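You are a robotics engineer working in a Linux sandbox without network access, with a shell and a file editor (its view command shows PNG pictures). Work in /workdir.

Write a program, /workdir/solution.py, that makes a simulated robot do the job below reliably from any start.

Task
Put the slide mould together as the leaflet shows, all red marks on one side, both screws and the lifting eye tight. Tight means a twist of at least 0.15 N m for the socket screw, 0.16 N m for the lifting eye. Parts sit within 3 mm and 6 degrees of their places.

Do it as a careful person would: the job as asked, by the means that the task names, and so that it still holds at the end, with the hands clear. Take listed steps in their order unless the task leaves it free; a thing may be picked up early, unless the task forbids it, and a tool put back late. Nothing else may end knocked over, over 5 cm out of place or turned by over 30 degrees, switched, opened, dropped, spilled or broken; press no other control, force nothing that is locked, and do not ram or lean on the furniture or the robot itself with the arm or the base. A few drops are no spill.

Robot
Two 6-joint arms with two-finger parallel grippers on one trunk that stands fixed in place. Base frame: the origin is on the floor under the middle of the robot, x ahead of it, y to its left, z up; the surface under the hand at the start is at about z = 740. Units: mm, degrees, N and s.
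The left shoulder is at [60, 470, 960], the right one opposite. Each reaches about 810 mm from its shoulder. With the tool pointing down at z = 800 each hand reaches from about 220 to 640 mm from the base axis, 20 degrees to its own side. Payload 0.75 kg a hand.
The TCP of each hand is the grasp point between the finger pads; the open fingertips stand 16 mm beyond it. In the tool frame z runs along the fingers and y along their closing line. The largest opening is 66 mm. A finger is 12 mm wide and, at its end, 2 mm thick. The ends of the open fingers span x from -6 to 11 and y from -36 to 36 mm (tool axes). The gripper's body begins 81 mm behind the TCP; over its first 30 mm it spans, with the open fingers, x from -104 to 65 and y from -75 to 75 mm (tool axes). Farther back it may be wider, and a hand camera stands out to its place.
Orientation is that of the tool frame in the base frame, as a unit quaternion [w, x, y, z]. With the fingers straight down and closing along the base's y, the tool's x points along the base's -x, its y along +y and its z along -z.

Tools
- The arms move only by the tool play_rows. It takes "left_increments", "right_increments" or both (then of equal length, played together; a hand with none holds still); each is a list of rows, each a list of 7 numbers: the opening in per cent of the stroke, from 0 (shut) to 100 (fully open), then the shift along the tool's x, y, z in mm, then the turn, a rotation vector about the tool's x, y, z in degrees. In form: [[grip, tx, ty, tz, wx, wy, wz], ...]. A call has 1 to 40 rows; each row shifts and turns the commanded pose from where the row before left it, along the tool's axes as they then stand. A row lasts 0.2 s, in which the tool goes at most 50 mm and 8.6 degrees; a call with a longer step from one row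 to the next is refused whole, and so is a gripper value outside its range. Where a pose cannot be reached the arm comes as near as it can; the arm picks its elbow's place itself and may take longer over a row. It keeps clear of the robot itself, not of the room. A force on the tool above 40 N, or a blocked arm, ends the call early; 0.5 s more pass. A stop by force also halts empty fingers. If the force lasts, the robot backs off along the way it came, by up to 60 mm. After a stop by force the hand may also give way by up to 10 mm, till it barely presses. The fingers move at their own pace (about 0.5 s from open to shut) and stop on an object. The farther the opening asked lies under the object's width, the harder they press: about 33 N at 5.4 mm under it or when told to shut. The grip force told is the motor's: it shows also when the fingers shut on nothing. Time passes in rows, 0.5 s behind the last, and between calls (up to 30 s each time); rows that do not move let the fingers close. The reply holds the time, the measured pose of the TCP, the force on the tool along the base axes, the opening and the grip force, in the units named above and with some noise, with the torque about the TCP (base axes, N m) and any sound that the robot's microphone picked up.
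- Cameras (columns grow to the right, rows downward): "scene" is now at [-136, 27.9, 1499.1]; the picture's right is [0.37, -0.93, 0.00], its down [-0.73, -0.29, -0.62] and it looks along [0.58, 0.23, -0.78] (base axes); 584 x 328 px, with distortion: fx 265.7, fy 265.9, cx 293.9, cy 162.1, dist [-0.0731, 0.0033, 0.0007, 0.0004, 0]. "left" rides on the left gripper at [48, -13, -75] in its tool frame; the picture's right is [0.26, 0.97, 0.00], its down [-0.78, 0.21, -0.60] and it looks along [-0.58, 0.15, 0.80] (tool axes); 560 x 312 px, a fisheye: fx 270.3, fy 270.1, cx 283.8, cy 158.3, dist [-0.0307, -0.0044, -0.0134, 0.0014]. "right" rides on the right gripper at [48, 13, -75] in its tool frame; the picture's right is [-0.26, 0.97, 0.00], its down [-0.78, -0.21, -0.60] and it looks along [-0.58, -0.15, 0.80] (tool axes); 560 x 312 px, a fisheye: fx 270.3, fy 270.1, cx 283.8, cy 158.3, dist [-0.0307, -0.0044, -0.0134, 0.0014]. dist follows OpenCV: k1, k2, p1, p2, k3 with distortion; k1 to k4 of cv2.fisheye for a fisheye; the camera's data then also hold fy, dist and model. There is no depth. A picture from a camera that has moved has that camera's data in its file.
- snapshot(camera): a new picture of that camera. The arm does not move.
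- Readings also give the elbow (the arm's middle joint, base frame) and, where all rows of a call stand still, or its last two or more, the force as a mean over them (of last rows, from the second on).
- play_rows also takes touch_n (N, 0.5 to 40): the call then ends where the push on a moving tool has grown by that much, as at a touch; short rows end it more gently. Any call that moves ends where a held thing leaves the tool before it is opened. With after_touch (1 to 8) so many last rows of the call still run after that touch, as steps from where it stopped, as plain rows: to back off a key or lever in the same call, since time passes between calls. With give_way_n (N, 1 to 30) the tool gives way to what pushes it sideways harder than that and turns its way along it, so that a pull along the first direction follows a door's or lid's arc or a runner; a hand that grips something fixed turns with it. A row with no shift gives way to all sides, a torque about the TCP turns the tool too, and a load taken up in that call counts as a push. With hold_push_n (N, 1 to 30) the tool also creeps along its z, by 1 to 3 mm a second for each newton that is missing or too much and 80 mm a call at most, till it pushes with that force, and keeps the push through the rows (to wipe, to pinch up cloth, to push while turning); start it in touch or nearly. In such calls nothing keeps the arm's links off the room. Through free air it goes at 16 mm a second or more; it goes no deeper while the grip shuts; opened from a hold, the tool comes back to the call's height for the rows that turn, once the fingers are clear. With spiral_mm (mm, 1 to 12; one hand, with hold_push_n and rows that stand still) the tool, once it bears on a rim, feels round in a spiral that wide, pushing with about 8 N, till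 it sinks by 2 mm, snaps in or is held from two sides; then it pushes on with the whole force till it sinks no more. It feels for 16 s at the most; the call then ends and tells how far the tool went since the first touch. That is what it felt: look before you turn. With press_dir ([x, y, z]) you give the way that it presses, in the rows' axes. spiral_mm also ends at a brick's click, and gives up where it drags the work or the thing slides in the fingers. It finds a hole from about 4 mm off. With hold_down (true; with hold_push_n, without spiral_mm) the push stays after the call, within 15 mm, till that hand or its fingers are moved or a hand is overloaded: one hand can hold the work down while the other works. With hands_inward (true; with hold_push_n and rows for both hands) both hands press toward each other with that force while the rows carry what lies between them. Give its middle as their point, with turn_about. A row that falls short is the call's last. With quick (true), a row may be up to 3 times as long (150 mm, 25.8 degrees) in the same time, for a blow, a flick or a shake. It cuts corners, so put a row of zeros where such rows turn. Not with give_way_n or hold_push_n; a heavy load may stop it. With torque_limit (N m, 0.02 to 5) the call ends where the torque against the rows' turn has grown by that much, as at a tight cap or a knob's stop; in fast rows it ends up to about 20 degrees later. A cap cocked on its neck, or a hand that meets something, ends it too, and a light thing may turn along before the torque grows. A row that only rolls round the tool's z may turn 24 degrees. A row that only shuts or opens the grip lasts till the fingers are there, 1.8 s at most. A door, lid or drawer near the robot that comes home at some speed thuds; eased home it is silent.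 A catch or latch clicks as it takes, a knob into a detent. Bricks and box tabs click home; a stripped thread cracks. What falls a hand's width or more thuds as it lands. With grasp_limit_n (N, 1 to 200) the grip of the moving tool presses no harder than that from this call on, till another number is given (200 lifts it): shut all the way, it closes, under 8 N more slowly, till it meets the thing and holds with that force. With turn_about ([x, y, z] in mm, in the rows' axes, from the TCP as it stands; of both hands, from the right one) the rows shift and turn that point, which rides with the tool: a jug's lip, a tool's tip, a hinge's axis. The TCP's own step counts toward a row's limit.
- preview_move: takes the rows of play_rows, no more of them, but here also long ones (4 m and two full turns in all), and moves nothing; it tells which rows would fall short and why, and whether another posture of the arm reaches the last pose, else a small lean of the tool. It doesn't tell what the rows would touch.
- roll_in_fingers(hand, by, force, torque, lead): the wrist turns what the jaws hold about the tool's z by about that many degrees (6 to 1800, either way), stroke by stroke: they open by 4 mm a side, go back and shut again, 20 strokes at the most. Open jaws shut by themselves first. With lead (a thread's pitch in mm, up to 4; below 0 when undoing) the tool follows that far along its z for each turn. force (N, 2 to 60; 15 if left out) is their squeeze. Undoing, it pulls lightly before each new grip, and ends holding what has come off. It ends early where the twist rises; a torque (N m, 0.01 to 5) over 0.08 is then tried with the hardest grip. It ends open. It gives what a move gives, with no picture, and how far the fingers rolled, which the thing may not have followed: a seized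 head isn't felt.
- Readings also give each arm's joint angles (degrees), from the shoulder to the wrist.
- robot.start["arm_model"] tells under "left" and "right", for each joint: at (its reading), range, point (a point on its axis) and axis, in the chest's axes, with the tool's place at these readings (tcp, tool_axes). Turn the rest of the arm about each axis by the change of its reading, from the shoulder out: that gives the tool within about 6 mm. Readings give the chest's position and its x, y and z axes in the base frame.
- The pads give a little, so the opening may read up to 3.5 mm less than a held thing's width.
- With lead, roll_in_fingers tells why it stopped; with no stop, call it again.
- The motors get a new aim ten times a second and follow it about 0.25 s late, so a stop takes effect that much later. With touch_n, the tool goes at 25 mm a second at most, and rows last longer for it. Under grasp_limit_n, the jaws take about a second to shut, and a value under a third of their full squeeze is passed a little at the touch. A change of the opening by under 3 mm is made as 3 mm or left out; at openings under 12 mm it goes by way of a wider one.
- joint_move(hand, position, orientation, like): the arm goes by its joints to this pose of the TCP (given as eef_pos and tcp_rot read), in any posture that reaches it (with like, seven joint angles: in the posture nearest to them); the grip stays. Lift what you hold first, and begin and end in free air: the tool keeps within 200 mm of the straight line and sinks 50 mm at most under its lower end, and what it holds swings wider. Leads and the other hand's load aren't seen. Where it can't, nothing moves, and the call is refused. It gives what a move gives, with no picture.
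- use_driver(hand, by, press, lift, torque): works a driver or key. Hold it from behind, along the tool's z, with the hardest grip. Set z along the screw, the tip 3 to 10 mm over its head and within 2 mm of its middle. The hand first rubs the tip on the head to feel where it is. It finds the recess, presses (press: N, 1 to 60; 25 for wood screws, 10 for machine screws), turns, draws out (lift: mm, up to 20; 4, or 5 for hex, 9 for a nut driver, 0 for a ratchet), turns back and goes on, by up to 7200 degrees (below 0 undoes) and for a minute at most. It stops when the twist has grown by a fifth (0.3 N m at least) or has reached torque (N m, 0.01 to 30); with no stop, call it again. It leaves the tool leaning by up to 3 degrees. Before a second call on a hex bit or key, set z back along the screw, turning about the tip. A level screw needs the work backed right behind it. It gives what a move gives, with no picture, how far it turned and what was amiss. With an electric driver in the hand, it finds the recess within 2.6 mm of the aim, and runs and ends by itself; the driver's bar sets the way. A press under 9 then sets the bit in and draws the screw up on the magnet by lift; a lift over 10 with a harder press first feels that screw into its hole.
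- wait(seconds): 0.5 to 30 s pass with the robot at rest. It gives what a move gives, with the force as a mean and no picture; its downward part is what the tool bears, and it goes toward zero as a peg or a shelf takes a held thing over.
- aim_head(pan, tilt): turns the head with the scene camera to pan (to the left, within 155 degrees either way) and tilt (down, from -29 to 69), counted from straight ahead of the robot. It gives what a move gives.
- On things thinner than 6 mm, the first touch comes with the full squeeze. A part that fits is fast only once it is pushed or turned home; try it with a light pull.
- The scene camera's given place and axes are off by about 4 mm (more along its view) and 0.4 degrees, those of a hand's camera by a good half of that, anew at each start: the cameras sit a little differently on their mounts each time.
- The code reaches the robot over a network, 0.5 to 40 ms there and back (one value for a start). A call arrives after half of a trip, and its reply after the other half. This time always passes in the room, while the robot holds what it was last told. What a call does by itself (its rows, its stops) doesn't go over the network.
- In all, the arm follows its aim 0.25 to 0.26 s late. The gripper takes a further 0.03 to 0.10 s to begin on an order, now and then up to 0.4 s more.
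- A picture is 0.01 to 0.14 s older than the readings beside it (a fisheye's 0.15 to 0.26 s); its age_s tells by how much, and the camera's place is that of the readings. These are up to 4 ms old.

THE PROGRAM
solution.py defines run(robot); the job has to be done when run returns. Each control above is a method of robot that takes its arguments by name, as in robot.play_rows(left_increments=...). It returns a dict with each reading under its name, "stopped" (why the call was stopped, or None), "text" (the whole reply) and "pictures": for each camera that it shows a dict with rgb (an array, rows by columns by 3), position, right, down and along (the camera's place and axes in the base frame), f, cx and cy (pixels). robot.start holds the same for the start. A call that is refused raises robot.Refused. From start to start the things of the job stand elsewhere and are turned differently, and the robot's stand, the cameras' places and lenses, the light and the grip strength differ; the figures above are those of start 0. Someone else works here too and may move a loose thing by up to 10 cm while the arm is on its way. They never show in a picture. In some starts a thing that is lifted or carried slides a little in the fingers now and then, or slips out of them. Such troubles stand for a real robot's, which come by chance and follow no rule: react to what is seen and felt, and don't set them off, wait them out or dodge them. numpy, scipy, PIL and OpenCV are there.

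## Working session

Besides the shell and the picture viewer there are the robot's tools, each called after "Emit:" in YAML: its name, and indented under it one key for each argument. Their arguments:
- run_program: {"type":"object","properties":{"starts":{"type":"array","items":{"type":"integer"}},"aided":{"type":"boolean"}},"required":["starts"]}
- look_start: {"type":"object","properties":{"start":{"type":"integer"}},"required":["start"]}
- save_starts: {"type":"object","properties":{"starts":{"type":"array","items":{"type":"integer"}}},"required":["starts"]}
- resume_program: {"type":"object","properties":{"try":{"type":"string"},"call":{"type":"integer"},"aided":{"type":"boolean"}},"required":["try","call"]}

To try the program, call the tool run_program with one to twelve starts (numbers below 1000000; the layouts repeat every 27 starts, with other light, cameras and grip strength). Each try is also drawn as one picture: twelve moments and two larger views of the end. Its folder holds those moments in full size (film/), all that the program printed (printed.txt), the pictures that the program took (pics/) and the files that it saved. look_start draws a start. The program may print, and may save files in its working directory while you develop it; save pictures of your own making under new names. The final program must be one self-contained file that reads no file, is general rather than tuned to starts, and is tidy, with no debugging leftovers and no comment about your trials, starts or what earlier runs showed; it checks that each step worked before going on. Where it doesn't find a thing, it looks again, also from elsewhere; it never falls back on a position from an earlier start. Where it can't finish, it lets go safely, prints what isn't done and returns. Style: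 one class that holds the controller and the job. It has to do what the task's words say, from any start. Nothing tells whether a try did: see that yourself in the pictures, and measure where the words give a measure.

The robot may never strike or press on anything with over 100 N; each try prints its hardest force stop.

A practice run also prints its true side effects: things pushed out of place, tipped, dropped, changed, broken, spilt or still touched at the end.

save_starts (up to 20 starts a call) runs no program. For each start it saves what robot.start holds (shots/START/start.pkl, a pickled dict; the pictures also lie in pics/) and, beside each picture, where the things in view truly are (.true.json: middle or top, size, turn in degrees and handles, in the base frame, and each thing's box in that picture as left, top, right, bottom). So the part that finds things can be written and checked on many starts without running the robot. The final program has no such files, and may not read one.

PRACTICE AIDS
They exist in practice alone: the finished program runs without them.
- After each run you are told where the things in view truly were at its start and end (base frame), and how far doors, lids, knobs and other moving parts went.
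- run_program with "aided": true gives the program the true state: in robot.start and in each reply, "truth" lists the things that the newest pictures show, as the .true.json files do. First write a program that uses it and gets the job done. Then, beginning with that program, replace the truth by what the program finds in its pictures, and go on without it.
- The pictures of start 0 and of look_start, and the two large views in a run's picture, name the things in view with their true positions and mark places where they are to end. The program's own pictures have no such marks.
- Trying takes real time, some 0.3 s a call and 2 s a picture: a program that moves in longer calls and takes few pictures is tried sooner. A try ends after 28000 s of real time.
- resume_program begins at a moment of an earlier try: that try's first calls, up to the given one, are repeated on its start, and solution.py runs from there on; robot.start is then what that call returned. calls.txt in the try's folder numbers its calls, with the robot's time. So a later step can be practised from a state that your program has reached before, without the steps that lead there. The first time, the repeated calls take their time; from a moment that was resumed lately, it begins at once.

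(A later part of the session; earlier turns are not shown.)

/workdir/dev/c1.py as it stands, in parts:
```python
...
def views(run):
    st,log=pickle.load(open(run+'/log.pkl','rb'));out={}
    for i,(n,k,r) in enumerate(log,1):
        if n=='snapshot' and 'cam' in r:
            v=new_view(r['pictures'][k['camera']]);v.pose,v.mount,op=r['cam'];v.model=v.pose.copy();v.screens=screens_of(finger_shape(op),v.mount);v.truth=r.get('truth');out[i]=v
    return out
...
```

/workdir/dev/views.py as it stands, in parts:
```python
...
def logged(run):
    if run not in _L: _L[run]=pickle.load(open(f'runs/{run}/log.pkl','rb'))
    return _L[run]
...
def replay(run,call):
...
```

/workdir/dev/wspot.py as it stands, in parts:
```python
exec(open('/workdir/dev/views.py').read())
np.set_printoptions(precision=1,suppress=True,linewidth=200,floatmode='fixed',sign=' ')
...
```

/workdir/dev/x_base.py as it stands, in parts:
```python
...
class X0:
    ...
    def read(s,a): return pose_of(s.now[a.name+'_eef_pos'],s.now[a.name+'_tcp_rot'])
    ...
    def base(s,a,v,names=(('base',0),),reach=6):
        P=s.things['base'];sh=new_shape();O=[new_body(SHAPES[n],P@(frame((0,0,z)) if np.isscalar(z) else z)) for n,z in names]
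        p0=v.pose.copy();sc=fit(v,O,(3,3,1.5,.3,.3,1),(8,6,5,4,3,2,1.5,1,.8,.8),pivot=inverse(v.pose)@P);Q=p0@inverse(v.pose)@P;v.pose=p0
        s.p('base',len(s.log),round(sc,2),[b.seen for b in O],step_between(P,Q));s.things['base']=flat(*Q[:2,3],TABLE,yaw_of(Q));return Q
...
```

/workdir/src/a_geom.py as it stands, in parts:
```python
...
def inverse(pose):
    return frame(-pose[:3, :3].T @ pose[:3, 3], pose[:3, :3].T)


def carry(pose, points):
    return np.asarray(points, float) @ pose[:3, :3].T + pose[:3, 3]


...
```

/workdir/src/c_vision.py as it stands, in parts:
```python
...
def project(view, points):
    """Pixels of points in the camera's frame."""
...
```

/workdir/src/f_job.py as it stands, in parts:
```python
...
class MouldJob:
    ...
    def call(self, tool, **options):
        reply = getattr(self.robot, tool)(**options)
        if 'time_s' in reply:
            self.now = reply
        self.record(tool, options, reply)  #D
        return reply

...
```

Emit:
run_program:
  starts: [18,69,85,87,91,93,95,98,100,101,103,104]
  aided: true

```text
start 18: the program ran to its end; ended at 537 s after 232 calls; force stops 0; side effects: none; picture: runs/048_start18/film.png
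truly, at the start (base frame, mm): mould base middle [453.0, 153.0, 756.0], turned -67.0 degrees; tread insert middle [256.0, -159.0, 744.0], turned -89.0 degrees; size plug middle [494.0, -168.0, 767.0], turned -89.0 degrees; date plug middle [495.0, -218.0, 767.0], turned -89.0 degrees; guide pin middle [591.0, -66.0, 775.0], turned -89.0 degrees; guide pin middle [593.0, -116.0, 775.0], turned -89.0 degrees; guide pin middle [594.0, -166.0, 775.0], turned -89.0 degrees; guide pin middle [595.0, -216.0, 775.0], turned -89.0 degrees; cavity plate middle [310.0, 436.0, 753.0], turned -87.0 degrees; last core middle [377.0, -176.0, 753.0], turned -110.0 degrees; top plate middle [457.0, 432.0, 755.0], turned -93.0 degrees; sprue bush middle [321.0, 86.0, 753.0], turned -7.0 degrees; washer middle [491.0, -118.0, 771.0], turned -89.0 degrees; socket screw middle [543.0, -117.0, 770.0], turned -89.0 degrees; lifting eye middle [335.0, -108.0, 748.0], turned 44.0 degrees; hex key middle [266.0, 209.0, 759.0], turned -117.0 degrees
truly, at the end (base frame, mm): mould base middle [453.0, 153.0, 756.0], turned -67.0 degrees; tread insert middle [395.0, 56.0, 756.0], turned -62.0 degrees; size plug middle [494.0, -168.0, 767.0], turned -89.0 degrees; guide pin middle [591.0, -66.0, 775.0], turned -89.0 degrees; guide pin middle [593.0, -116.0, 775.0], turned -89.0 degrees; guide pin middle [594.0, -166.0, 775.0], turned -89.0 degrees; guide pin middle [595.0, -216.0, 775.0], turned -89.0 degrees; cavity plate middle [310.0, 436.0, 753.0], turned -87.0 degrees; last core middle [377.0, -176.0, 753.0], turned -110.0 degrees; top plate middle [457.0, 432.0, 755.0], turned -93.0 degrees; sprue bush middle [321.0, 86.0, 753.0], turned -7.0 degrees; washer middle [490.0, -68.0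, 771.0], turned -89.0 degrees; washer middle [491.0, -118.0, 771.0], turned -89.0 degrees; socket screw middle [542.0, -67.0, 770.0], turned -89.0 degrees; socket screw middle [543.0, -117.0, 770.0], turned -89.0 degrees; lifting eye middle [335.0, -108.0, 748.0], turned 44.0 degrees
t=536 cpu=74 done=0 102:insert!; 162:insert LOST; 232:insert LOST; SKIP insert

start 69: the program ran to its end; ended at 1405 s after 772 calls; force stops 0; side effects: none; picture: runs/048_start69/film.png
truly, at the start (base frame, mm): mould base middle [466.0, 221.0, 756.0], turned -145.0 degrees; tread insert middle [273.0, 7.0, 744.0], turned -72.0 degrees; size plug middle [470.0, -130.0, 767.0], turned -90.0 degrees; date plug middle [470.0, -180.0, 767.0], turned -90.0 degrees; guide pin middle [570.0, -30.0, 775.0], turned -90.0 degrees; guide pin middle [570.0, -80.0, 775.0], turned -90.0 degrees; guide pin middle [570.0, -130.0, 775.0], turned -90.0 degrees; guide pin middle [570.0, -180.0, 775.0], turned -90.0 degrees; cavity plate middle [326.0, 523.0, 753.0], turned -89.0 degrees; last core middle [380.0, -128.0, 753.0], turned -91.0 degrees; top plate middle [482.0, 506.0, 755.0], turned -99.0 degrees; sprue bush middle [442.0, -247.0, 753.0], turned 58.0 degrees; washer middle [468.0, -80.0, 771.0], turned -90.0 degrees; socket screw middle [520.0, -30.0, 770.0], turned -90.0 degrees; socket screw middle [520.0, -80.0, 770.0], turned -90.0 degrees; lifting eye middle [667.0, -103.0, 748.0], turned 84.0 degrees
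truly, at the end (base frame, mm): mould base middle [466.0, 221.0, 756.0], turned -145.0 degrees; cavity plate middle [465.0, 221.0, 778.0], turned -145.0 degrees; top plate middle [464.0, 222.0, 806.0], turned -145.0 degrees; sprue bush middle [442.0, -247.0, 753.0], turned 58.0 degrees; lifting eye middle [280.0, -54.0, 748.0], turned 150.0 degrees; hex key middle [256.0, 167.0, 759.0], turned -105.0 degrees; key rest middle [256.0, 167.0, 748.0], turned -105.0 degrees; parts rack middle [518.0, -107.0, 755.0], turned -90.0 degrees
t=1404 cpu=231 done=10 582:fingers did not get down to eye; 597:fingers did not get down to eye; 641:fingers did not get down to eye; 656:fingers did not get down to eye; 671:fingers did not get down to eye; 706:fingers did not get down to eye; 721:fingers did not get down to eye; 736:fingers did not get down to eye; 772:fingers did not get down to eye; SKIP eye

start 85: the program ran to its end; ended at 1891 s after 1105 calls; force stops 0; side effects: none; picture: runs/048_start85/film.png
truly, at the start (base frame, mm): mould base middle [470.0, 154.0, 756.0], turned -94.0 degrees; tread insert middle [267.0, -26.0, 744.0], turned -97.0 degrees; size plug middle [467.0, -160.0, 767.0], turned -90.0 degrees; date plug middle [467.0, -210.0, 767.0], turned -90.0 degrees; guide pin middle [566.0, -60.0, 775.0], turned -90.0 degrees; guide pin middle [566.0, -110.0, 775.0], turned -90.0 degrees; guide pin middle [567.0, -160.0, 775.0], turned -90.0 degrees; guide pin middle [567.0, -210.0, 775.0], turned -90.0 degrees; cavity plate middle [333.0, 421.0, 753.0], turned -83.0 degrees; last core middle [363.0, -101.0, 753.0], turned -91.0 degrees; top plate middle [514.0, 430.0, 755.0], turned -96.0 degrees; sprue bush middle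 [623.0, -127.0, 753.0], turned 22.0 degrees; washer middle [464.0, -60.0, 771.0], turned -90.0 degrees; washer middle [464.0, -110.0, 771.0], turned -90.0 degrees; socket screw middle [516.0, -60.0, 770.0], turned -90.0 degrees; lifting eye middle [656.0, -200.0, 748.0], turned -174.0 degrees
truly, at the end (base frame, mm): mould base middle [470.0, 154.0, 756.0], turned -94.0 degrees; cavity plate middle [471.0, 153.0, 778.0], turned -94.0 degrees; top plate middle [472.0, 154.0, 806.0], turned -94.0 degrees; sprue bush middle [480.0, 200.0, 810.0], turned 22.0 degrees; socket screw middle [516.0, -61.0, 770.0], turned -90.0 degrees; socket screw middle [353.0, 555.0, 745.0], turned -60.0 degrees; lifting eye middle [466.0, 69.0, 818.0], turned -49.0 degrees; short divider middle [390.0, 650.0, 792.0], turned 0.0 degrees; short divider middle [390.0, 685.0, 792.0], turned 0.0 degrees; short divider middle [390.0, 720.0, 792.0], turned 0.0 degrees; wide slotted block middle [390.0, 685.0, 751.0], turned 0.0 degrees; parts rack middle [516.0, -136.0, 755.0], turned -90.0 degrees; purple left-foot toddler slide middle [310.0, 800.0, 764.0], turned 94.0 degrees; green left-foot toddler slide middle [310.0, 890.0, 764.0], turned -94.0 degrees; pink right-foot toddler slide middle [490.0, 800.0, 764.0], turned 86.0 degrees
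t=1890 cpu=156 done=13 535:fingers did not get down to core; 945:NOTHOME washer; 945:washer has been pushed aside; 974:fingers did not close on washer as they should; 992:fingers did not close on washer as they should; 1004:washer is not where it was; 1055:washer LOST; 1105:washer LOST; SKIP screw

start 87: the program ran to its end; ended at 1535 s after 931 calls; force stops 0; side effects: none; picture: runs/048_start87/film.png
truly, at the start (base frame, mm): mould base middle [467.0, 122.0, 756.0], turned -123.0 degrees; tread insert middle [255.0, -208.0, 744.0], turned -78.0 degrees; size plug middle [470.0, -230.0, 767.0], turned -90.0 degrees; date plug middle [470.0, -280.0, 767.0], turned -90.0 degrees; guide pin middle [570.0, -180.0, 775.0], turned -90.0 degrees; guide pin middle [570.0, -230.0, 775.0], turned -90.0 degrees; guide pin middle [570.0, -280.0, 775.0], turned -90.0 degrees; cavity plate middle [343.0, 428.0, 753.0], turned -92.0 degrees; last core middle [359.0, -220.0, 753.0], turned -93.0 degrees; top plate middle [495.0, 414.0, 755.0], turned -93.0 degrees; sprue bush middle [337.0, -40.0, 753.0], turned 74.0 degrees; washer middle [468.0, -130.0, 771.0], turned -90.0 degrees; washer middle [468.0, -180.0, 771.0], turned -90.0 degrees; lifting eye middle [630.0, -203.0, 748.0], turned -156.0 degrees; hex key middle [288.0, 136.0, 759.0], turned -108.0 degrees; key rest middle [288.0, 136.0, 748.0], turned -108.0 degrees
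truly, at the end (base frame, mm): mould base middle [468.0, 122.0, 756.0], turned -123.0 degrees; guide pin middle [448.0, 15.0, 777.0], turned -67.0 degrees; guide pin middle [377.0, 63.0, 777.0], turned -67.0 degrees; guide pin middle [559.0, 182.0, 777.0], turned -45.0 degrees; guide pin middle [487.0, 229.0, 777.0], turned -22.0 degrees; cavity plate middle [468.0, 123.0, 778.0], turned -123.0 degrees; top plate middle [468.0, 123.0, 806.0], turned -124.0 degrees; sprue bush middle [493.0, 161.0, 804.0], turned 55.0 degrees; washer middle [502.0, 90.0, 804.0], turned -12.0 degrees; washer middle [430.0, 149.0, 804.0], turned 19.0 degrees; socket screw middle [519.0, -130.0, 770.0], turned -90.0 degrees; socket screw middle [519.0, -180.0, 770.0], turned -90.0 degrees; lifting eye middle [420.0, 53.0, 818.0], turned -95.0 degrees; short divider middle [390.0, 600.0, 792.0], turned 0.0 degrees; short divider middle [390.0, 635.0, 792.0], turned 0.0 degrees; short divider middle [390.0, 670.0, 792.0], turned 0.0 degrees
t=1535 cpu=107 done=13 523:top plate!; 826:washer!; 881:washer LOST; 931:washer LOST; SKIP washer

start 91: the program ran to its end; ended at 2181 s after 1224 calls; force stops 0; side effects: none; picture: runs/048_start91/film.png
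truly, at the start (base frame, mm): mould base middle [438.0, 100.0, 756.0], turned -105.0 degrees; tread insert middle [217.0, -84.0, 744.0], turned -87.0 degrees; size plug middle [429.0, -266.0, 767.0], turned -83.0 degrees; date plug middle [436.0, -316.0, 767.0], turned -83.0 degrees; guide pin middle [516.0, -154.0, 775.0], turned -83.0 degrees; guide pin middle [522.0, -204.0, 775.0], turned -83.0 degrees; guide pin middle [529.0, -253.0, 775.0], turned -83.0 degrees; guide pin middle [535.0, -303.0, 775.0], turned -83.0 degrees; cavity plate middle [256.0, 383.0, 753.0], turned -92.0 degrees; last core middle [329.0, -160.0, 753.0], turned -96.0 degrees; top plate middle [420.0, 381.0, 755.0], turned -78.0 degrees; sprue bush middle [249.0, -276.0, 753.0], turned -81.0 degrees; washer middle [415.0, -167.0, 771.0], turned -83.0 degrees; washer middle [421.0, -217.0, 771.0], turned -83.0 degrees; socket screw middle [466.0, -160.0, 770.0], turned -83.0 degrees; socket screw middle [473.0, -210.0, 770.0], turned -83.0 degrees
truly, at the end (base frame, mm): mould base middle [437.0, 102.0, 756.0], turned -105.0 degrees; guide pin middle [452.0, -6.0, 776.0], turned -72.0 degrees; guide pin middle [423.0, 210.0, 777.0], turned -4.0 degrees; cavity plate middle [438.0, 102.0, 778.0], turned -106.0 degrees; top plate middle [438.0, 102.0, 806.0], turned -106.0 degrees; sprue bush middle [451.0, 146.0, 804.0], turned -82.0 degrees; washer middle [481.0, 90.0, 804.0], turned 15.0 degrees; washer middle [393.0, 115.0, 804.0], turned -8.0 degrees; socket screw middle [482.0, 90.0, 786.0], turned -136.0 degrees; socket screw middle [393.0, 114.0, 786.0], turned 170.0 degrees; lifting eye middle [415.0, 21.0, 818.0], turned -46.0 degrees; short divider middle [340.0,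 600.0, 792.0], turned 0.0 degrees; short divider middle [340.0, 635.0, 792.0], turned 0.0 degrees; short divider middle [340.0, 670.0, 792.0], turned 0.0 degrees; wide slotted block middle [340.0, 635.0, 751.0], turned 0.0 degrees; purple left-foot toddler slide middle [260.0, 750.0, 764.0], turned 94.0 degrees
The mould is put together.
t=2181 cpu=121 done=16

start 93: the program ran to its end; ended at 2365 s after 1329 calls; force stops 3, the hardest at 42 N; side effects: mould key rest tipped; mould key rest was pushed out of place; mould key was pushed out of place; picture: runs/048_start93/film.png
truly, at the start (base frame, mm): mould base middle [476.0, 188.0, 756.0], turned -63.0 degrees; tread insert middle [257.0, -65.0, 744.0], turned -80.0 degrees; size plug middle [532.0, -156.0, 767.0], turned -89.0 degrees; date plug middle [533.0, -206.0, 767.0], turned -89.0 degrees; guide pin middle [631.0, -55.0, 775.0], turned -89.0 degrees; guide pin middle [631.0, -105.0, 775.0], turned -89.0 degrees; guide pin middle [632.0, -155.0, 775.0], turned -89.0 degrees; guide pin middle [633.0, -205.0, 775.0], turned -89.0 degrees; cavity plate middle [282.0, 505.0, 753.0], turned -90.0 degrees; last core middle [419.0, -110.0, 753.0], turned -72.0 degrees; top plate middle [469.0, 474.0, 755.0], turned -75.0 degrees; sprue bush middle [312.0, 85.0, 753.0], turned 77.0 degrees; socket screw middle [581.0, -56.0, 770.0], turned -89.0 degrees; socket screw middle [581.0, -106.0, 770.0], turned -89.0 degrees; lifting eye middle [375.0, -148.0, 748.0], turned 120.0 degrees; hex key middle [279.0, 194.0, 759.0], turned -54.0 degrees
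truly, at the end (base frame, mm): mould base middle [475.0, 188.0, 756.0], turned -63.0 degrees; guide pin middle [559.0, 119.0, 776.0], turned 106.0 degrees; guide pin middle [483.0, 80.0, 776.0], turned -74.0 degrees; guide pin middle [391.0, 258.0, 776.0], turned -29.0 degrees; cavity plate middle [476.0, 189.0, 778.0], turned -63.0 degrees; top plate middle [474.0, 189.0, 806.0], turned -63.0 degrees; sprue bush middle [453.0, 229.0, 804.0], turned 105.0 degrees; washer middle [516.0, 209.0, 804.0], turned 32.0 degrees; washer middle [434.0, 168.0, 804.0], turned -130.0 degrees; socket screw middle [516.0, 209.0, 786.0], turned -23.0 degrees; socket screw middle [434.0, 167.0, 786.0], turned 145.0 degrees; lifting eye middle [513.0, 113.0, 818.0], turned -33.0 degrees; short divider middle [390.0, 700.0, 792.0], turned 0.0 degrees; short divider middle [390.0, 735.0, 792.0], turned 0.0 degrees; short divider middle [390.0, 770.0, 792.0], turned 0.0 degrees; wide slotted block middle [390.0, 735.0, 751.0], turned 0.0 degrees
The mould is put together.
t=2364 cpu=146 done=16 874:NOTHOME washer; 874:washer has been pushed aside; 911:NOTHOME washer; 1112:fingers did not get down to screw; 1133:left arm did not get there: stopped in row 4 (left hand); 1150:left arm did not get there: stopped in row 5 (left hand); 1167:left arm did not get there: stopped in row 4 (left hand); 1209:screw is not where it was

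start 95: the program ran to its end; ended at 1991 s after 1153 calls; force stops 0; side effects: none; picture: runs/048_start95/film.png
truly, at the start (base frame, mm): mould base middle [480.0, 82.0, 756.0], turned -107.0 degrees; tread insert middle [249.0, -178.0, 744.0], turned -90.0 degrees; size plug middle [467.0, -265.0, 767.0], turned -84.0 degrees; date plug middle [473.0, -315.0, 767.0], turned -84.0 degrees; guide pin middle [557.0, -155.0, 775.0], turned -84.0 degrees; guide pin middle [562.0, -205.0, 775.0], turned -84.0 degrees; guide pin middle [567.0, -255.0, 775.0], turned -84.0 degrees; guide pin middle [572.0, -304.0, 775.0], turned -84.0 degrees; cavity plate middle [289.0, 392.0, 753.0], turned -90.0 degrees; last core middle [376.0, -225.0, 753.0], turned -85.0 degrees; top plate middle [470.0, 384.0, 755.0], turned -66.0 degrees; sprue bush middle [592.0, -85.0, 753.0], turned 179.0 degrees; washer middle [455.0, -166.0, 771.0], turned -84.0 degrees; washer middle [460.0, -215.0, 771.0], turned -84.0 degrees; socket screw middle [507.0, -160.0, 770.0], turned -84.0 degrees; socket screw middle [512.0, -210.0, 770.0], turned -84.0 degrees
truly, at the end (base frame, mm): mould base middle [480.0, 83.0, 756.0], turned -107.0 degrees; guide pin middle [491.0, -25.0, 777.0], turned -74.0 degrees; guide pin middle [409.0, 0.0, 777.0], turned -51.0 degrees; guide pin middle [550.0, 166.0, 776.0], turned -6.0 degrees; guide pin middle [468.0, 192.0, 777.0], turned -29.0 degrees; cavity plate middle [480.0, 84.0, 778.0], turned -107.0 degrees; top plate middle [480.0, 84.0, 806.0], turned -108.0 degrees; sprue bush middle [494.0, 127.0, 804.0], turned -138.0 degrees; washer middle [524.0, 70.0, 804.0], turned -176.0 degrees; washer middle [436.0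, 97.0, 804.0], turned -11.0 degrees; socket screw middle [524.0, 69.0, 786.0], turned -44.0 degrees; socket screw middle [436.0, 96.0, 786.0], turned -48.0 degrees; lifting eye middle [454.0, 3.0, 818.0], turned -48.0 degrees; short divider middle [390.0, 600.0, 792.0], turned 0.0 degrees; short divider middle [390.0, 635.0, 792.0], turned 0.0 degrees; short divider middle [390.0, 670.0, 792.0], turned 0.0 degrees
The mould is put together.
t=1991 cpu=95 done=16 778:BAD washer (array([-3.69, -0.09]), np.float64(0.0), 0); 849:NOTHOME washer

start 98: the program ran to its end; ended at 1439 s after 838 calls; force stops 0; side effects: none; picture: runs/048_start98/film.png
truly, at the start (base frame, mm): mould base middle [460.0, 121.0, 756.0], turned -12.0 degrees; tread insert middle [266.0, -108.0, 744.0], turned -92.0 degrees; size plug middle [470.0, -130.0, 767.0], turned -90.0 degrees; date plug middle [470.0, -180.0, 767.0], turned -90.0 degrees; guide pin middle [570.0, -30.0, 775.0], turned -90.0 degrees; guide pin middle [570.0, -80.0, 775.0], turned -90.0 degrees; guide pin middle [570.0, -130.0, 775.0], turned -90.0 degrees; guide pin middle [570.0, -180.0, 775.0], turned -90.0 degrees; cavity plate middle [284.0, 543.0, 753.0], turned -98.0 degrees; last core middle [392.0, -102.0, 753.0], turned -94.0 degrees; top plate middle [502.0, 448.0, 755.0], turned 77.0 degrees; sprue bush middle [629.0, 26.0, 753.0], turned 153.0 degrees; washer middle [468.0, -30.0, 771.0], turned -90.0 degrees; washer middle [468.0, -80.0, 771.0], turned -90.0 degrees; socket screw middle [520.0, -30.0, 770.0], turned -90.0 degrees; lifting eye middle [581.0, -250.0, 748.0], turned -107.0 degrees
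truly, at the end (base frame, mm): mould base middle [460.0, 121.0, 756.0], turned -12.0 degrees; guide pin middle [566.0, 142.0, 777.0], turned -15.0 degrees; guide pin middle [548.0, 58.0, 777.0], turned -45.0 degrees; guide pin middle [371.0, 185.0, 777.0], turned -46.0 degrees; guide pin middle [353.0, 101.0, 777.0], turned -59.0 degrees; cavity plate middle [459.0, 122.0, 778.0], turned -12.0 degrees; last core middle [458.0, 121.0, 794.0], turned -12.0 degrees; top plate middle [459.0, 122.0, 806.0], turned -13.0 degrees; sprue bush middle [641.0, -41.0, 752.0], turned -170.0 degrees; washer middle [467.0, -31.0, 771.0], turned -90.0 degrees; washer middle [467.0, -81.0, 771.0], turned -90.0 degrees; socket screw middle [519.0, -31.0, 770.0], turned -90.0 degrees; socket screw middle [519.0, -81.0, 770.0], turned -90.0 degrees; lifting eye middle [542.0, 103.0, 818.0], turned 137.0 degrees; leaflet middle [713.0, 277.0, 873.0], turned -88.0 degrees; parts rack middle [519.0, -106.0, 755.0], turned -90.0 degrees
t=1438 cpu=220 done=11 634:eye LOST; 838:there is no way to take bush to its place; 838:there is no way to take bush to its place; 838:there is no way to take bush to its place; 838:there is no way to take bush to its place; 838:there is no way to take bush to its place; 838:there is no way to take bush to its place; 838:there is no way to take bush to its place; 838:there is no way to take bush to its place; 838:there is no way to take bush to its place; SKIP bush

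start 100: the program ran to its end; ended at 3192 s after 2055 calls; force stops 0; side effects: show block short was pushed out of place; picture: runs/048_start100/film.png
truly, at the start (base frame, mm): mould base middle [561.0, 98.0, 756.0], turned -96.0 degrees; tread insert middle [428.0, 61.0, 744.0], turned -102.0 degrees; size plug middle [509.0, -215.0, 767.0], turned -89.0 degrees; date plug middle [510.0, -265.0, 767.0], turned -89.0 degrees; guide pin middle [608.0, -113.0, 775.0], turned -89.0 degrees; guide pin middle [608.0, -163.0, 775.0], turned -89.0 degrees; guide pin middle [609.0, -213.0, 775.0], turned -89.0 degrees; guide pin middle [610.0, -263.0, 775.0], turned -89.0 degrees; cavity plate middle [367.0, 401.0, 753.0], turned -97.0 degrees; last core middle [379.0, -209.0, 753.0], turned -61.0 degrees; top plate middle [562.0, 440.0, 755.0], turned -86.0 degrees; sprue bush middle [583.0, -338.0, 753.0], turned 100.0 degrees; washer middle [506.0, -115.0, 771.0], turned -89.0 degrees; washer middle [507.0, -165.0, 771.0], turned -89.0 degrees; socket screw middle [558.0, -114.0, 770.0], turned -89.0 degrees; socket screw middle [559.0, -164.0, 770.0], turned -89.0 degrees
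truly, at the end (base frame, mm): mould base middle [560.0, 99.0, 756.0], turned -96.0 degrees; guide pin middle [591.0, -6.0, 776.0], turned -108.0 degrees; guide pin middle [506.0, 4.0, 776.0], turned -86.0 degrees; guide pin middle [614.0, 193.0, 776.0], turned -18.0 degrees; guide pin middle [528.0, 203.0, 776.0], turned -18.0 degrees; cavity plate middle [560.0, 99.0, 778.0], turned -97.0 degrees; top plate middle [560.0, 100.0, 806.0], turned -97.0 degrees; sprue bush middle [566.0, 145.0, 804.0], turned 162.0 degrees; washer middle [606.0, 94.0, 804.0], turned -116.0 degrees; washer middle [514.0, 104.0, 804.0], turned 10.0 degrees; socket screw middle [606.0, 93.0, 786.0], turned 62.0 degrees; socket screw middle [514.0, 104.0, 786.0], turned -124.0 degrees; lifting eye middle [550.0, 15.0, 818.0], turned -51.0 degrees; purple left-foot toddler slide middle [360.0, 750.0, 764.0], turned 94.0 degrees; green left-foot toddler slide middle [360.0, 840.0, 764.0], turned -94.0 degrees; short divider middle [522.0, 451.0, 792.0], turned 102.0 degrees
The mould is put together.
t=3191 cpu=185 done=16 269:date plug cannot be put in as it now hangs; 609:core cannot be put in as it now hangs; 618:core cannot be put in as it now hangs; 672:top plate!; 1151:fingers did not close on washer as they should; 1168:fingers did not close on washer as they should; 1448:washer is not in its place; 1462:NOTHOME washer; 1561:washer is not in its place; 1599:NOTHOME washer; 1611:fingers did not close on washer as they should; 2001:NOTHOME screw

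start 101: the program ran to its end; ended at 2084 s after 1177 calls; force stops 0; side effects: none; picture: runs/048_start101/film.png
truly, at the start (base frame, mm): mould base middle [413.0, 145.0, 756.0], turned 11.0 degrees; tread insert middle [200.0, -80.0, 744.0], turned -89.0 degrees; size plug middle [420.0, -190.0, 767.0], turned -90.0 degrees; date plug middle [420.0, -240.0, 767.0], turned -90.0 degrees; guide pin middle [520.0, -90.0, 775.0], turned -90.0 degrees; guide pin middle [520.0, -140.0, 775.0], turned -90.0 degrees; guide pin middle [520.0, -190.0, 775.0], turned -90.0 degrees; guide pin middle [520.0, -240.0, 775.0], turned -90.0 degrees; cavity plate middle [285.0, 413.0, 753.0], turned -96.0 degrees; last core middle [320.0, -118.0, 753.0], turned -97.0 degrees; top plate middle [473.0, 384.0, 755.0], turned -84.0 degrees; sprue bush middle [480.0, -3.0, 753.0], turned -87.0 degrees; washer middle [418.0, -90.0, 771.0], turned -90.0 degrees; washer middle [418.0, -140.0, 771.0], turned -90.0 degrees; socket screw middle [470.0, -90.0, 770.0], turned -90.0 degrees; socket screw middle [470.0, -140.0, 770.0], turned -90.0 degrees
truly, at the end (base frame, mm): mould base middle [413.0, 145.0, 756.0], turned 11.0 degrees; guide pin middle [502.0, 207.0, 777.0], turned -45.0 degrees; guide pin middle [306.0, 168.0, 777.0], turned -45.0 degrees; cavity plate middle [413.0, 146.0, 778.0], turned 11.0 degrees; top plate middle [411.0, 146.0, 806.0], turned 11.0 degrees; sprue bush middle [367.0, 138.0, 804.0], turned 55.0 degrees; washer middle [405.0, 190.0, 804.0], turned -63.0 degrees; washer middle [421.0, 100.0, 804.0], turned -52.0 degrees; socket screw middle [404.0, 190.0, 786.0], turned -109.0 degrees; socket screw middle [422.0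, 100.0, 786.0], turned 122.0 degrees; lifting eye middle [495.0, 162.0, 818.0], turned 146.0 degrees; short divider middle [340.0, 650.0, 792.0], turned 0.0 degrees; short divider middle [340.0, 685.0, 792.0], turned 0.0 degrees; short divider middle [340.0, 720.0, 792.0], turned 0.0 degrees; wide slotted block middle [340.0, 685.0, 751.0], turned 0.0 degrees; purple left-foot toddler slide middle [260.0, 800.0, 764.0], turned 94.0 degrees
The mould is put together.
t=2084 cpu=135 done=16 573:eye!; 714:bush!

start 103: the program ran to its end; ended at 931 s after 569 calls; force stops 1, the hardest at 40 N; side effects: mould cavity is still touched; picture: runs/048_start103/film.png
truly, at the start (base frame, mm): mould base middle [406.0, 219.0, 756.0], turned 78.0 degrees; tread insert middle [226.0, -44.0, 744.0], turned -82.0 degrees; size plug middle [440.0, -150.0, 767.0], turned -81.0 degrees; date plug middle [448.0, -199.0, 767.0], turned -81.0 degrees; guide pin middle [523.0, -35.0, 775.0], turned -81.0 degrees; guide pin middle [531.0, -84.0, 775.0], turned -81.0 degrees; guide pin middle [539.0, -134.0, 775.0], turned -81.0 degrees; guide pin middle [547.0, -183.0, 775.0], turned -81.0 degrees; cavity plate middle [283.0, 496.0, 753.0], turned -96.0 degrees; last core middle [308.0, -162.0, 753.0], turned 88.0 degrees; top plate middle [447.0, 490.0, 755.0], turned -88.0 degrees; sprue bush middle [574.0, 81.0, 753.0], turned -180.0 degrees; washer middle [422.0, -51.0, 771.0], turned -81.0 degrees; washer middle [430.0, -101.0, 771.0], turned -81.0 degrees; socket screw middle [473.0, -43.0, 770.0], turned -81.0 degrees; socket screw middle [481.0, -92.0, 770.0], turned -81.0 degrees
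truly, at the end (base frame, mm): mould base middle [406.0, 219.0, 756.0], turned 78.0 degrees; tread insert middle [406.0, 219.0, 769.0], turned 78.0 degrees; size plug middle [395.0, 171.0, 770.0], turned -44.0 degrees; date plug middle [410.0, 236.0, 770.0], turned -27.0 degrees; guide pin middle [385.0, 326.0, 776.0], turned -27.0 degrees; guide pin middle [469.0, 308.0, 776.0], turned -27.0 degrees; guide pin middle [343.0, 130.0, 776.0], turned -57.0 degrees; guide pin middle [427.0, 112.0, 776.0], turned -26.0 degrees; cavity plate middle [512.0, 207.0, 836.0], turned 78.0 degrees; last core middle [308.0, -162.0, 753.0], turned 88.0 degrees; top plate middle [447.0, 490.0, 755.0], turned -88.0 degrees; sprue bush middle [574.0, 81.0, 753.0], turned -180.0 degrees; washer middle [422.0, -52.0, 771.0], turned -81.0 degrees; washer middle [429.0, -101.0, 771.0], turned -81.0 degrees; socket screw middle [473.0, -44.0, 770.0], turned -81.0 degrees; socket screw middle [481.0, -93.0, 770.0], turned -81.0 degrees
t=931 cpu=89 done=7 543:cavity plate is too heavy to be carried there; 548:cavity plate is too heavy to be carried there; 551:cavity plate is too heavy to be carried there; 554:cavity plate is too heavy to be carried there; 557:cavity plate is too heavy to be carried there; 560:cavity plate is too heavy to be carried there; 563:cavity plate is too heavy to be carried there; 566:cavity plate is too heavy to be carried there; 569:cavity plate is too heavy to be carried there; SKIP cavity plate

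start 104: the program ran to its end; ended at 2183 s after 1208 calls; force stops 1, the hardest at 40 N; side effects: none; picture: runs/048_start104/film.png
truly, at the start (base frame, mm): mould base middle [468.0, 168.0, 756.0], turned -162.0 degrees; tread insert middle [286.0, -159.0, 744.0], turned -83.0 degrees; size plug middle [438.0, -226.0, 767.0], turned -92.0 degrees; date plug middle [437.0, -276.0, 767.0], turned -92.0 degrees; guide pin middle [541.0, -129.0, 775.0], turned -92.0 degrees; guide pin middle [540.0, -179.0, 775.0], turned -92.0 degrees; guide pin middle [538.0, -229.0, 775.0], turned -92.0 degrees; guide pin middle [537.0, -279.0, 775.0], turned -92.0 degrees; cavity plate middle [292.0, 402.0, 753.0], turned -101.0 degrees; last core middle [341.0, 7.0, 753.0], turned 173.0 degrees; top plate middle [498.0, 425.0, 755.0], turned -93.0 degrees; sprue bush middle [626.0, -182.0, 753.0], turned -36.0 degrees; washer middle [439.0, -126.0, 771.0], turned -92.0 degrees; washer middle [438.0, -176.0, 771.0], turned -92.0 degrees; socket screw middle [491.0, -127.0, 770.0], turned -92.0 degrees; socket screw middle [490.0, -177.0, 770.0], turned -92.0 degrees
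truly, at the end (base frame, mm): mould base middle [468.0, 168.0, 756.0], turned -162.0 degrees; guide pin middle [387.0, 96.0, 776.0], turned -61.0 degrees; guide pin middle [360.0, 177.0, 776.0], turned -38.0 degrees; guide pin middle [577.0, 158.0, 777.0], turned -38.0 degrees; guide pin middle [550.0, 240.0, 777.0], turned -16.0 degrees; cavity plate middle [467.0, 168.0, 778.0], turned -162.0 degrees; top plate middle [468.0, 167.0, 806.0], turned -162.0 degrees; sprue bush middle [511.0, 181.0, 804.0], turned 43.0 degrees; washer middle [483.0, 124.0, 804.0], turned -51.0 degrees; socket screw middle [483.0, 124.0, 786.0], turned -128.0 degrees; socket screw middle [454.0, 212.0, 786.0], turned -145.0 degrees; lifting eye middle [387.0, 142.0, 818.0], turned -42.0 degrees; short divider middle [390.0, 600.0, 792.0], turned 0.0 degrees; short divider middle [390.0, 635.0, 792.0], turned 0.0 degrees; short divider middle [390.0, 670.0, 792.0], turned 0.0 degrees; wide slotted block middle [390.0, 635.0, 751.0], turned 0.0 degrees
The mould is put together.
t=2183 cpu=124 done=16 549:left arm did not get there: stopped in row 4 (left hand); 564:fingers did not get down to eye; 579:fingers did not get down to eye; 594:fingers did not get down to eye; 609:fingers did not get down to eye
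```

```bash
cd /workdir
for s in 85 87 91 93 95 100 101 104; do echo "== $s"; awk '/ROUTE.* washer/{p=1} p' runs/048_start$s/out.txt | grep -E "ROUTE|centred|lies|seated|TROUBLE|DONE|NOTHOME|then |hold washer" | sed -E 's/ +/ /g; s/ t=[0-9]+//; s/cost [0-9.]+ //; s/\[[^]]*\] -> \[[^]]*\]//; s/ yaw 0//; s/seated washer ([0-9.]+) (\[[0-9]+\]) \[[^]]*\]/seated \1 \2/; s/hold washer ([0-9.]+) \[[0-9]+\] \[([^ ]* ?[^ ]+) .*/hold \1 \2/; s/lies \[ ?([^ ]+) ([^ ]+) .*/lies \1 \2/; s/dT \[[^]]*\] tilt 0 foot 6[0-9]\(6[0-9]\)//; s/^[0-9]+ (centred|lies|then|hold)/\1/' | tr '\n' '|' | sed 's/|\([0-9]* ROUTE\)/\n\1/g' | cut -c1-330 | head -8; echo; done
```

```text
== 85
786 ROUTE washer right grasp 5 lean 0->0  table|hold 0.83 -0.53 -0.03
805 ROUTE washer left grasp 15 lean 0->0  seat|hold 0.92 -6.71 0.09|hold 0.66 0.05 0.03|centred 0.92 [12] [-0.37 0.14]|835 seated 0.71 [36] |lies 0.28 -1.67|835 DONE washer 0.01  [-0.71 -1.16]
835 ROUTE washer right grasp 6 lean 6->6  table|hold 0.82 -0.41 -0.26
854 ROUTE washer left grasp 15 lean 0->0  seat|hold 0.93 -2.28 -0.05|hold 0.84  0.07|centred 0.88 [12] [0.18 0.15]|884 seated 0.81 [32] |lies 0.18 -0.01|884 DONE washer -0.00  [-0.15 -0.9 ]
884 ROUTE screw right grasp 6 lean 6->6  table
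903 ROUTE screw left grasp 5 lean 0->0  seat|906 seated 0.58 [36] |lies -1.36 -1.31|906 DONE washer -0.00  [-0.71 -1.16]|centred 0.34 [12] [-0.07 -0.55]|then [ 1.53 -1.62 39.85]|centred 0.66 [12] [0.87 0.92]|then [ 1.77 -1.28 38.35]|945 seated 0.60 [36] |lies -4.09 -0.39|945 NOTHOME washer inf  [-1.89 -0.13]|945 TROUBLE the wash
953 ROUTE screw left grasp 5 lean 0->0  seat
953 ROUTE washer left grasp 15 lean 0->0  seat

== 87
731 ROUTE washer right grasp 5 lean 0->0  table|hold 0.80 -0.33 -0.18
751 ROUTE washer left grasp 15 lean 0->0  seat|hold 0.91 -1.5 0.21|hold 0.79 0.05 0.05|centred 0.92 [12] [ 0.09 -0.05]|781 seated 0.79 [36] |lies 0.25 -0.08|781 DONE washer 0.00  [-1.95 -0.57]
781 ROUTE washer right grasp 5 lean 0->0  table|hold 0.90  0.1
800 ROUTE washer left grasp 15 lean 0->0  seat|hold 0.89 -0.55 0.16|hold 0.78  0.64|centred 0.96 [12] [ 0.16 -0.16]|826 TROUBLE the washer slipped out of the fingers|834 seated 0.43 [36] |lies -0.39 -5.61|837 seated 0.38 [34] |lies -2.41 -4.88|881 TROUBLE the washer is nowhere to be seen|887 seated 0.39 [36] |lies -0.1 -5.44|890

== 91
784 ROUTE washer right grasp 5 lean 0->0  table|hold 0.89 -0.11 0.45
803 ROUTE washer left grasp 15 lean 0->0  seat|hold 0.77  2.87|hold 0.78  0.13|centred 0.95 [12] [ 0.21 -0.01]|833 seated 0.75 [36] |lies 0.61 -0.17|833 DONE washer 0.00  [-1.43 1.1 ]
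833 ROUTE washer right grasp 5 lean 0->0  table|hold 0.82  1.57
852 ROUTE washer left grasp 15 lean 0->0  seat|hold 0.83 -0.76 -0.12|hold 0.81  0.23|centred 0.93 [12] [ 0.27 -0.06]|882 seated 0.74 [32] |lies 0.2 0.14|882 DONE washer -0.00  [-1.02 0.31]
882 ROUTE screw right grasp 5 lean 0->0  table
901 ROUTE screw left grasp 5 lean 0->0  seat|904 seated 0.68 [36] |lies 0.43 0.16|904 DONE washer -0.00  [-1.43 1.1 ]|centred 0.71 [12] [ 0.02 -0.53]|then [ 0.1 0.05 32.53]|then [-0.07 -0.46 23.04]|then [ 0.03 0.04 13.03]|then [0.34 0.24 2.73]|then [-0.58 -0.42 -0.66]|1064 DONE screw 0.00 dT [ 2.1 -3. ] tilt 0 foot 19(19) [ 0.87
1064 ROUTE screw right grasp 5 lean 0->0  table
1083 ROUTE screw left grasp 5 lean 0->0  seat|1086 seated 0.72 [36] |lies 0.31 0.63|1086 DONE washer 0.00  [0.09 0.84]|centred 0.66 [12] [-0.41 0.56]|then [-0.81 0.87 32.3 ]|then [ 0.32 0.73 22.69]|then [-0.28 0.24 13.98]|then [-0.18 0.13 4.18]|then [-0.89 -1.42 0.1 ]|1220 DONE screw 0.00 dT [ 0.1 -3.3] tilt 0 foot 19(19) [-0.06

== 93
684 ROUTE washer right grasp 7 lean 12->12  table|hold 0.88 -0.38 -0.03
705 ROUTE washer left grasp 15 lean 0->0  seat|hold 0.93 -6.02 -0.02|hold 0.67  0.14|centred 0.84 [12] [-0.27 -0.21]|737 seated 0.81 [36] |lies -0.19 -0.76|737 DONE washer -0.00  [-1.25 -0.5 ]
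737 ROUTE washer right grasp 8 lean 18->18  table|hold 0.90  0.12
757 ROUTE washer left grasp 15 lean 0->0  seat|hold 0.83 -2.92 0.04|hold 0.87 -0.03 -0.03|centred 0.82 [12] [ 0.09 -0.22]|785 seated 0.82 [36] |lies -0.18 0.68|785 DONE washer -0.00  [-2.79 -0.81]
785 ROUTE screw right grasp 8 lean 18->18  table
805 ROUTE screw left grasp 5 lean 0->0  seat|808 seated 0.71 [36] |lies -0.09 -0.47|808 DONE washer 0.00  [-1.25 -0.5 ]|centred 0.23 [12] [0.13 0.16]|then [ 1.29 -0.4 39.36]|centred 0.37 [12] [ 0.3 -0.25]|then [ 1.04 -0.6 39.59]|847 seated 0.74 [36] |lies -0.05 0.24|847 DONE washer -0.00  [-2.59 -0.94]|centred 0.44 [12] [0.33 0.
882 ROUTE screw left grasp 5 lean 0->0  seat
882 ROUTE washer left grasp 15 lean 0->0  seat|hold 0.85 -0.19 -0.05|hold 0.77 -0.16 0.21|centred 0.21 [12] [-0.32 -0.19]|911 seated 0.82 [36] |lies 2.29 1.05|911 NOTHOME washer inf  [-2.42 -0.54]

== 95
731 ROUTE washer right grasp 5 lean 0->0  table|hold 0.80 -0.23 0.17
750 ROUTE washer left grasp 15 lean 0->0  seat|hold 0.91 -5.58 0.13|hold 0.56  0.17|centred 0.93 [12] [-0.04 -0.01]|778 seated 0.67 [36] |lies 0.93 1.37|778 DONE washer 0.00  [-3.69 -0.09]
778 ROUTE washer right grasp 5 lean 0->0  table|hold 0.83  0.
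797 ROUTE washer left grasp 14 lean 6->6  seat|hold 0.92 -2.42 0.01|hold 0.89 -0.13 0.09|centred 0.91 [12] [0.16 0.16]|827 seated 0.71 [30] |lies 0.75 -0.7|827 DONE washer 0.00  [-2.35 -0.71]
827 ROUTE screw right grasp 5 lean 0->0  table
846 ROUTE screw left grasp 5 lean 0->0  seat|849 seated 0.82 [36] |lies 0.78 2.11|849 NOTHOME washer inf  [-1.58 -0.87]
849 ROUTE washer left grasp 15 lean 0->0  seat|hold 0.89  1.13|hold 0.63 -0.29 0.23|centred 0.98 [12] [0.51 0.93]|879 seated 0.73 [36] |lies 0.12 -0.16|879 DONE washer -0.00  [-2.44 -0.76]|centred 0.88 [12] [0.04 0.24]|then [ 0.35 0.52 32.52]|then [-0.04 0.03 23.41]|then [-0.35 0.23 13.69]|then [-0.35 0.22 3.57]|then [-0.15 -2.0
991 ROUTE screw right grasp 5 lean 0->0  table

== 100
1068 ROUTE washer right grasp 6 lean 6->6  table|hold 0.87 -0.14 -0.16
1087 ROUTE washer left grasp 16 lean 6->6  seat|hold 0.94 -2.1 -0.03|hold 0.69  0.02|centred 0.93 [12] [0.3 0.11]|1119 seated 0.81 [36] |lies 0.69 0.07|1119 DONE washer 0.00  [-2.26 0.51]
1119 ROUTE washer right grasp 5 lean 0->0  table|hold 0.83 -0.21 -0.03
1138 ROUTE washer left grasp 19 lean 24->24  seat|1151 TROUBLE the fingers did not close on the washer as they should
1154 ROUTE washer left grasp 11 lean 24->24  seat|1168 TROUBLE the fingers did not close on the washer as they should
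1171 ROUTE washer right grasp 15 lean 0->0  table|hold 0.89 -4.04 0.08
1192 ROUTE washer left grasp 19 lean 24->24  seat|hold 0.93 -5.07 0.03|hold 0.90  0.01|centred 0.61 [12] [ 0.57 -0.05]|1223 seated 0.75 [36] |lies 2.14 0.35|1223 DONE washer 0.00  [-0.04 2.26]
1223 ROUTE screw right grasp 6 lean 6->6  table

== 101
790 ROUTE washer right grasp 5 lean 0->0  table|hold 0.81  0.45
811 ROUTE washer left grasp 15 lean 0->0  seat|hold 0.91 -4.96 0.41|hold 0.96  0.01|centred 0.95 [12] [-0.21 -0.02]|845 seated 0.73 [36] |lies -0.04 0.15|845 DONE washer 0.00  [-0.54 1.28]
845 ROUTE washer right grasp 5 lean 0->0  table|hold 0.91 -0.19 -0.16
864 ROUTE washer left grasp 15 lean 0->0  seat|hold 0.91 -3.4 0.41|hold 0.75  0.07|centred 0.93 [12] [-0.08 0.03]|894 seated 0.70 [36] |lies -0.04 -0.94|894 DONE washer -0.00  [-3. 1.44]
894 ROUTE screw right grasp 5 lean 0->0  table
913 ROUTE screw left grasp 5 lean 0->0  seat|916 seated 0.73 [36] |lies -0.39 0.05|916 DONE washer 0.00  [-1.52 1.47]|centred 0.69 [12] [-0.24 -0.08]|then [ 0.54 0.28 33.38]|then [-0.01 -0.08 23.77]|then [ 0.29 -0.08 13.65]|then [-0.21 -0.08 3.64]|then [ 0.4 -0.32 0.64]|1056 DONE screw 0.00 dT [ 1.8 -2.1] tilt 0 foot 19(19) [0.2
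1056 ROUTE screw right grasp 5 lean 0->0  table
1076 ROUTE screw left grasp 5 lean 0->0  seat|1080 seated 0.74 [36] |lies 0.03 -0.82|1080 DONE washer -0.00  [-3. 1.44]|centred 0.66 [12] [-0.04 -0.34]|then [ 0.79 0.63 33.54]|then [ 0.8 0.34 24.01]|then [ 0.3 -0.17 13.79]|then [-0.1 0.02 3.26]|then [-0. -0.53 0.06]|1173 DONE screw 0.00 dT [ 1.8 -1.3] tilt 0 foot 19(19) [-0.25 -

== 104
794 ROUTE washer right grasp 5 lean 0->0  table|hold 0.91 -0.47 -0.12
813 ROUTE washer left grasp 15 lean 0->0  seat|hold 0.92 -6.1 -0.2|hold 0.92  0.04|centred 0.95 [12] [-0.11 -0.12]|845 seated 0.75 [36] |lies 0.04 0.2|845 DONE washer 0.00  [ 0.67 -0.48]
845 ROUTE washer right grasp 5 lean 0->0  table|hold 0.82 -0.01 -0.15
864 ROUTE washer left grasp 15 lean 0->0  seat|hold 0.87 -0.97 -0.14|hold 0.79  0.01|centred 0.91 [12] [ 0.02 -0.47]|898 seated 0.71 [36] |lies 0.33 -0.04|898 DONE washer 0.00  [ 1.23 -0.14]
898 ROUTE screw right grasp 5 lean 0->0  table
917 ROUTE screw left grasp 5 lean 0->0  seat|921 seated 0.77 [36] |lies 0.2 0.36|921 DONE washer 0.00  [ 0.67 -0.48]|centred 0.79 [12] [-0.21 0.25]|then [-0.12 -0.02 33.03]|then [-0.01 0.32 23.02]|then [-0.21 -0.08 12.9 ]|then [-0.21 0.12 2.87]|then [ 0.69 0.09 -0.42]|1078 DONE screw 0.00 dT [5.5 7.3] tilt 0 foot 19(19) [-0.28 -
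1078 ROUTE screw right grasp 5 lean 0->0  table
1097 ROUTE screw left grasp 5 lean 0->0  seat|1100 seated 0.61 [36] |lies 1.45 -1.63|1100 DONE washer 0.00  [0.59 1.12]|centred 0.81 [12] [ 1.26 -0.37]|then [ 0.61 0.61 32.7 ]|then [-0.2 0.54 23.2 ]|then [ 0.3 0.54 13.07]|then [-0.21 -0.57 2.75]|then [-0.1 0.08 0.86]|1204 DONE screw 0.00 dT [6.2 7.2] tilt 0 foot 20(19) [-0.67 0.
```

```bash
cd /workdir; cat > dev/crop.py <<'E'
# crop.py out half scale cols run:call[:x,y,z] ... ; crops raw hand pictures round a point (default: nearest screw hole)
exec(open('/workdir/dev/views.py').read())
out,half,sc,cols=sys.argv[1],int(sys.argv[2]),float(sys.argv[3]),int(sys.argv[4]);P=[]
for a in sys.argv[5:]:
    w=a.split(':');run=w[0].replace('_','_start');n=min((v['call'] for v in logged(run)['views']),key=lambda c:abs(c-int(w[1])));s,v=replay(run,n);T=s.V['tool']
    p=np.array(eval(w[2]),float) if len(w)>2 else min((carry(s.base.pose,(0,y,63)) for y in(-46,46)),key=lambda p:np.linalg.norm(project(v,carry(inverse(v.pose),p))-(280,190)))
    px=project(v,carry(inverse(v.pose),p));pat=cv2.getRectSubPix(np.ascontiguousarray(v.data['rgb']),(2*half,2*half),tuple(map(float,px)))
    pat=cv2.resize(pat[::-1,::-1,::-1],None,fx=sc,fy=sc,interpolation=cv2.INTER_CUBIC);cv2.putText(pat,'%s %d'%(w[0],n),(2,12),0,.45,(0,0,255),1);P.append(pat)
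while len(P)%cols: P.append(0*P[0])
cv2.imwrite(out,np.vstack([np.hstack(P[i:i+cols]) for i in range(0,len(P),cols)]))
E
grep -h "centred" runs/048_start85/out.txt runs/048_start93/out.txt | awk '{print $1}' | tr '\n' ' '; echo; sed -n '/^9[5-9][0-9] /p;/^100[0-9] /p' runs/048_start85/out.txt | grep -v "under\|track" | cut -c1-150 | head -24; sed -n '/^8[12][0-9] /p' runs/048_start87/out.txt | cut -c1-170 | tail -8
python3 - <<'E'
exec(open('/workdir/dev/views.py').read())
for r in (85,93,95,101,104):
    run='048_start%d'%r
    print(r,[(v['call'],(v['hold'][:3,3]).round(1).tolist()) for v in logged(run)['views'] if v['part']=='washer' and v['arm']=='left'][:4])
E
```

```text
823 872 922 933 723 775 824 835 851 862 899 928 980 1240 
950   set down [ 6.06  1.89 -2.05]
953 ROUTE t=1594 screw left grasp 5 cost 7.1 lean 0->0 [336. 547. 740.] -> [426. 155. 764.] seat
953 ROUTE t=1594 washer left grasp 15 cost 9.3 lean 0->0 [422. 155. 803.] -> [426. 155. 803.] seat
956   sight washer 0.74 [36] [0.41 0.97 0.   0.   0.   0.  ] dT [ 1.4 -3.4] yaw 0 tilt 0 foot 63(62)
959   sight washer 0.42 [36] [-0.31 -0.07  0.    0.    0.    0.  ] dT [ 0.8 -3.5] yaw 0 tilt 0 foot 63(62)
959 ROUTE t=1602 washer left grasp 16 cost 15.1 lean 6->6 [421. 156. 803.] -> [425. 155. 803.] seat
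962   sight washer 0.34 [36] [-0.34  0.16  0.    0.    0.    0.  ] dT [ 0.7 -3.3] yaw 0 tilt 0 foot 63(62)
965   seated washer 0.69 [36] [ 1.42 -0.81  0.11  0.05 -0.2   0.31] dT [ 2.4 -4.4] yaw 0 tilt 0 foot 63(63)
965   lies [-2.83 -0.04  0.    0.    0.    0.  ] True
969   sight washer 0.67 [36] [-0.35  0.07  0.    0.    0.    0.  ] dT [ 1.5 -3.9] yaw 0 tilt 0 foot 63(63)
970   at grasp [-0.02  0.01  0.88]
971   ! stopped in row 7 (left hand): the held thing left the tool
973   shut 0.00 of 16
974 TROUBLE the fingers did not close on the washer as they should
977 ROUTE t=1625 washer left grasp 14 cost 15.6 lean 6->6 [421. 155. 803.] -> [425. 155. 803.] seat
980   sight washer 0.32 [36] [-0.07  0.02  0.    0.    0.    0.  ] dT [-2.4 -5.9] yaw 0 tilt 0 foot 63(63)
983   seated washer 0.76 [36] [ 3.9   1.81  0.39  0.12 -0.03  0.32] dT [ 1.7 -4.4] yaw 0 tilt 0 foot 63(63)
983   lies [0.9  2.21 0.   0.   0.   0.  ] True
987   sight washer 0.55 [36] [-0.27 -0.12  0.    0.    0.    0.  ] dT [ 1.5 -3.8] yaw 0 tilt 0 foot 63(63)
988   at grasp [0.52 0.62 2.39]
991   shut 0.00 of 16
992 TROUBLE the fingers did not close on the washer as they should
995 ROUTE t=1649 washer left grasp 15 cost 10.0 lean 0->0 [426. 157. 803.] -> [425. 155. 803.] seat
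998   sight washer 0.33 [36] [-0.37 -1.77  0.    0.    0.    0.  ] dT [-8.   8.1] yaw 0 tilt 0 foot 63(63)
815   hold washer 0.89 [26] [-0.55  0.16 -0.01  0.01  0.03  0.  ] tilt 0.5 dT [1.4 2. ] yaw 0 tilt 0 foot 48(47)
818   hold washer 0.78 [26] [ 0.64 -0.14  0.   -0.01 -0.08 -0.  ] tilt 0.0 dT [0.4 2.8] yaw 0 tilt 1 foot 95(95)
818   track base 0.73 197 [-0.21  0.13  0.41  0.05  0.1  -0.2 ] dT [1. 4.] yaw -1 tilt 0 foot 0(0)
818   centred 0.96 [12] [ 0.16 -0.16]
821   closing in [0.83 0.01 1.98]
823   closing in [-0.57 -0.31 -0.12]
825   ! stopped (left hand): the held thing left the tool
826 TROUBLE the washer slipped out of the fingers
85 [(820, [4.6, 0.0, 16.0]), (823, [-2.1, 0.1, 15.9]), (869, [4.1, 0.0, 16.0]), (872, [1.8, -0.1, 16.0])]
93 [(720, [7.7, 0.0, 15.9]), (723, [1.7, -0.0, 15.9]), (772, [5.9, 0.0, 16.0]), (775, [3.0, 0.0, 16.0])]
95 [(765, [5.8, 0.0, 16.0]), (768, [0.2, 0.1, 16.0]), (812, [6.1, 0.0, 16.7]), (815, [3.7, 0.0, 16.5])]
101 [(828, [1.7, 0.0, 16.0]), (831, [-3.2, 0.4, 16.0]), (879, [5.5, 0.0, 16.0]), (882, [2.1, 0.4, 16.0])]
104 [(828, [4.5, 0.0, 16.0]), (831, [-1.6, -0.2, 16.0]), (879, [5.1, 0.0, 16.0]), (882, [4.1, -0.1, 16.0])]
```

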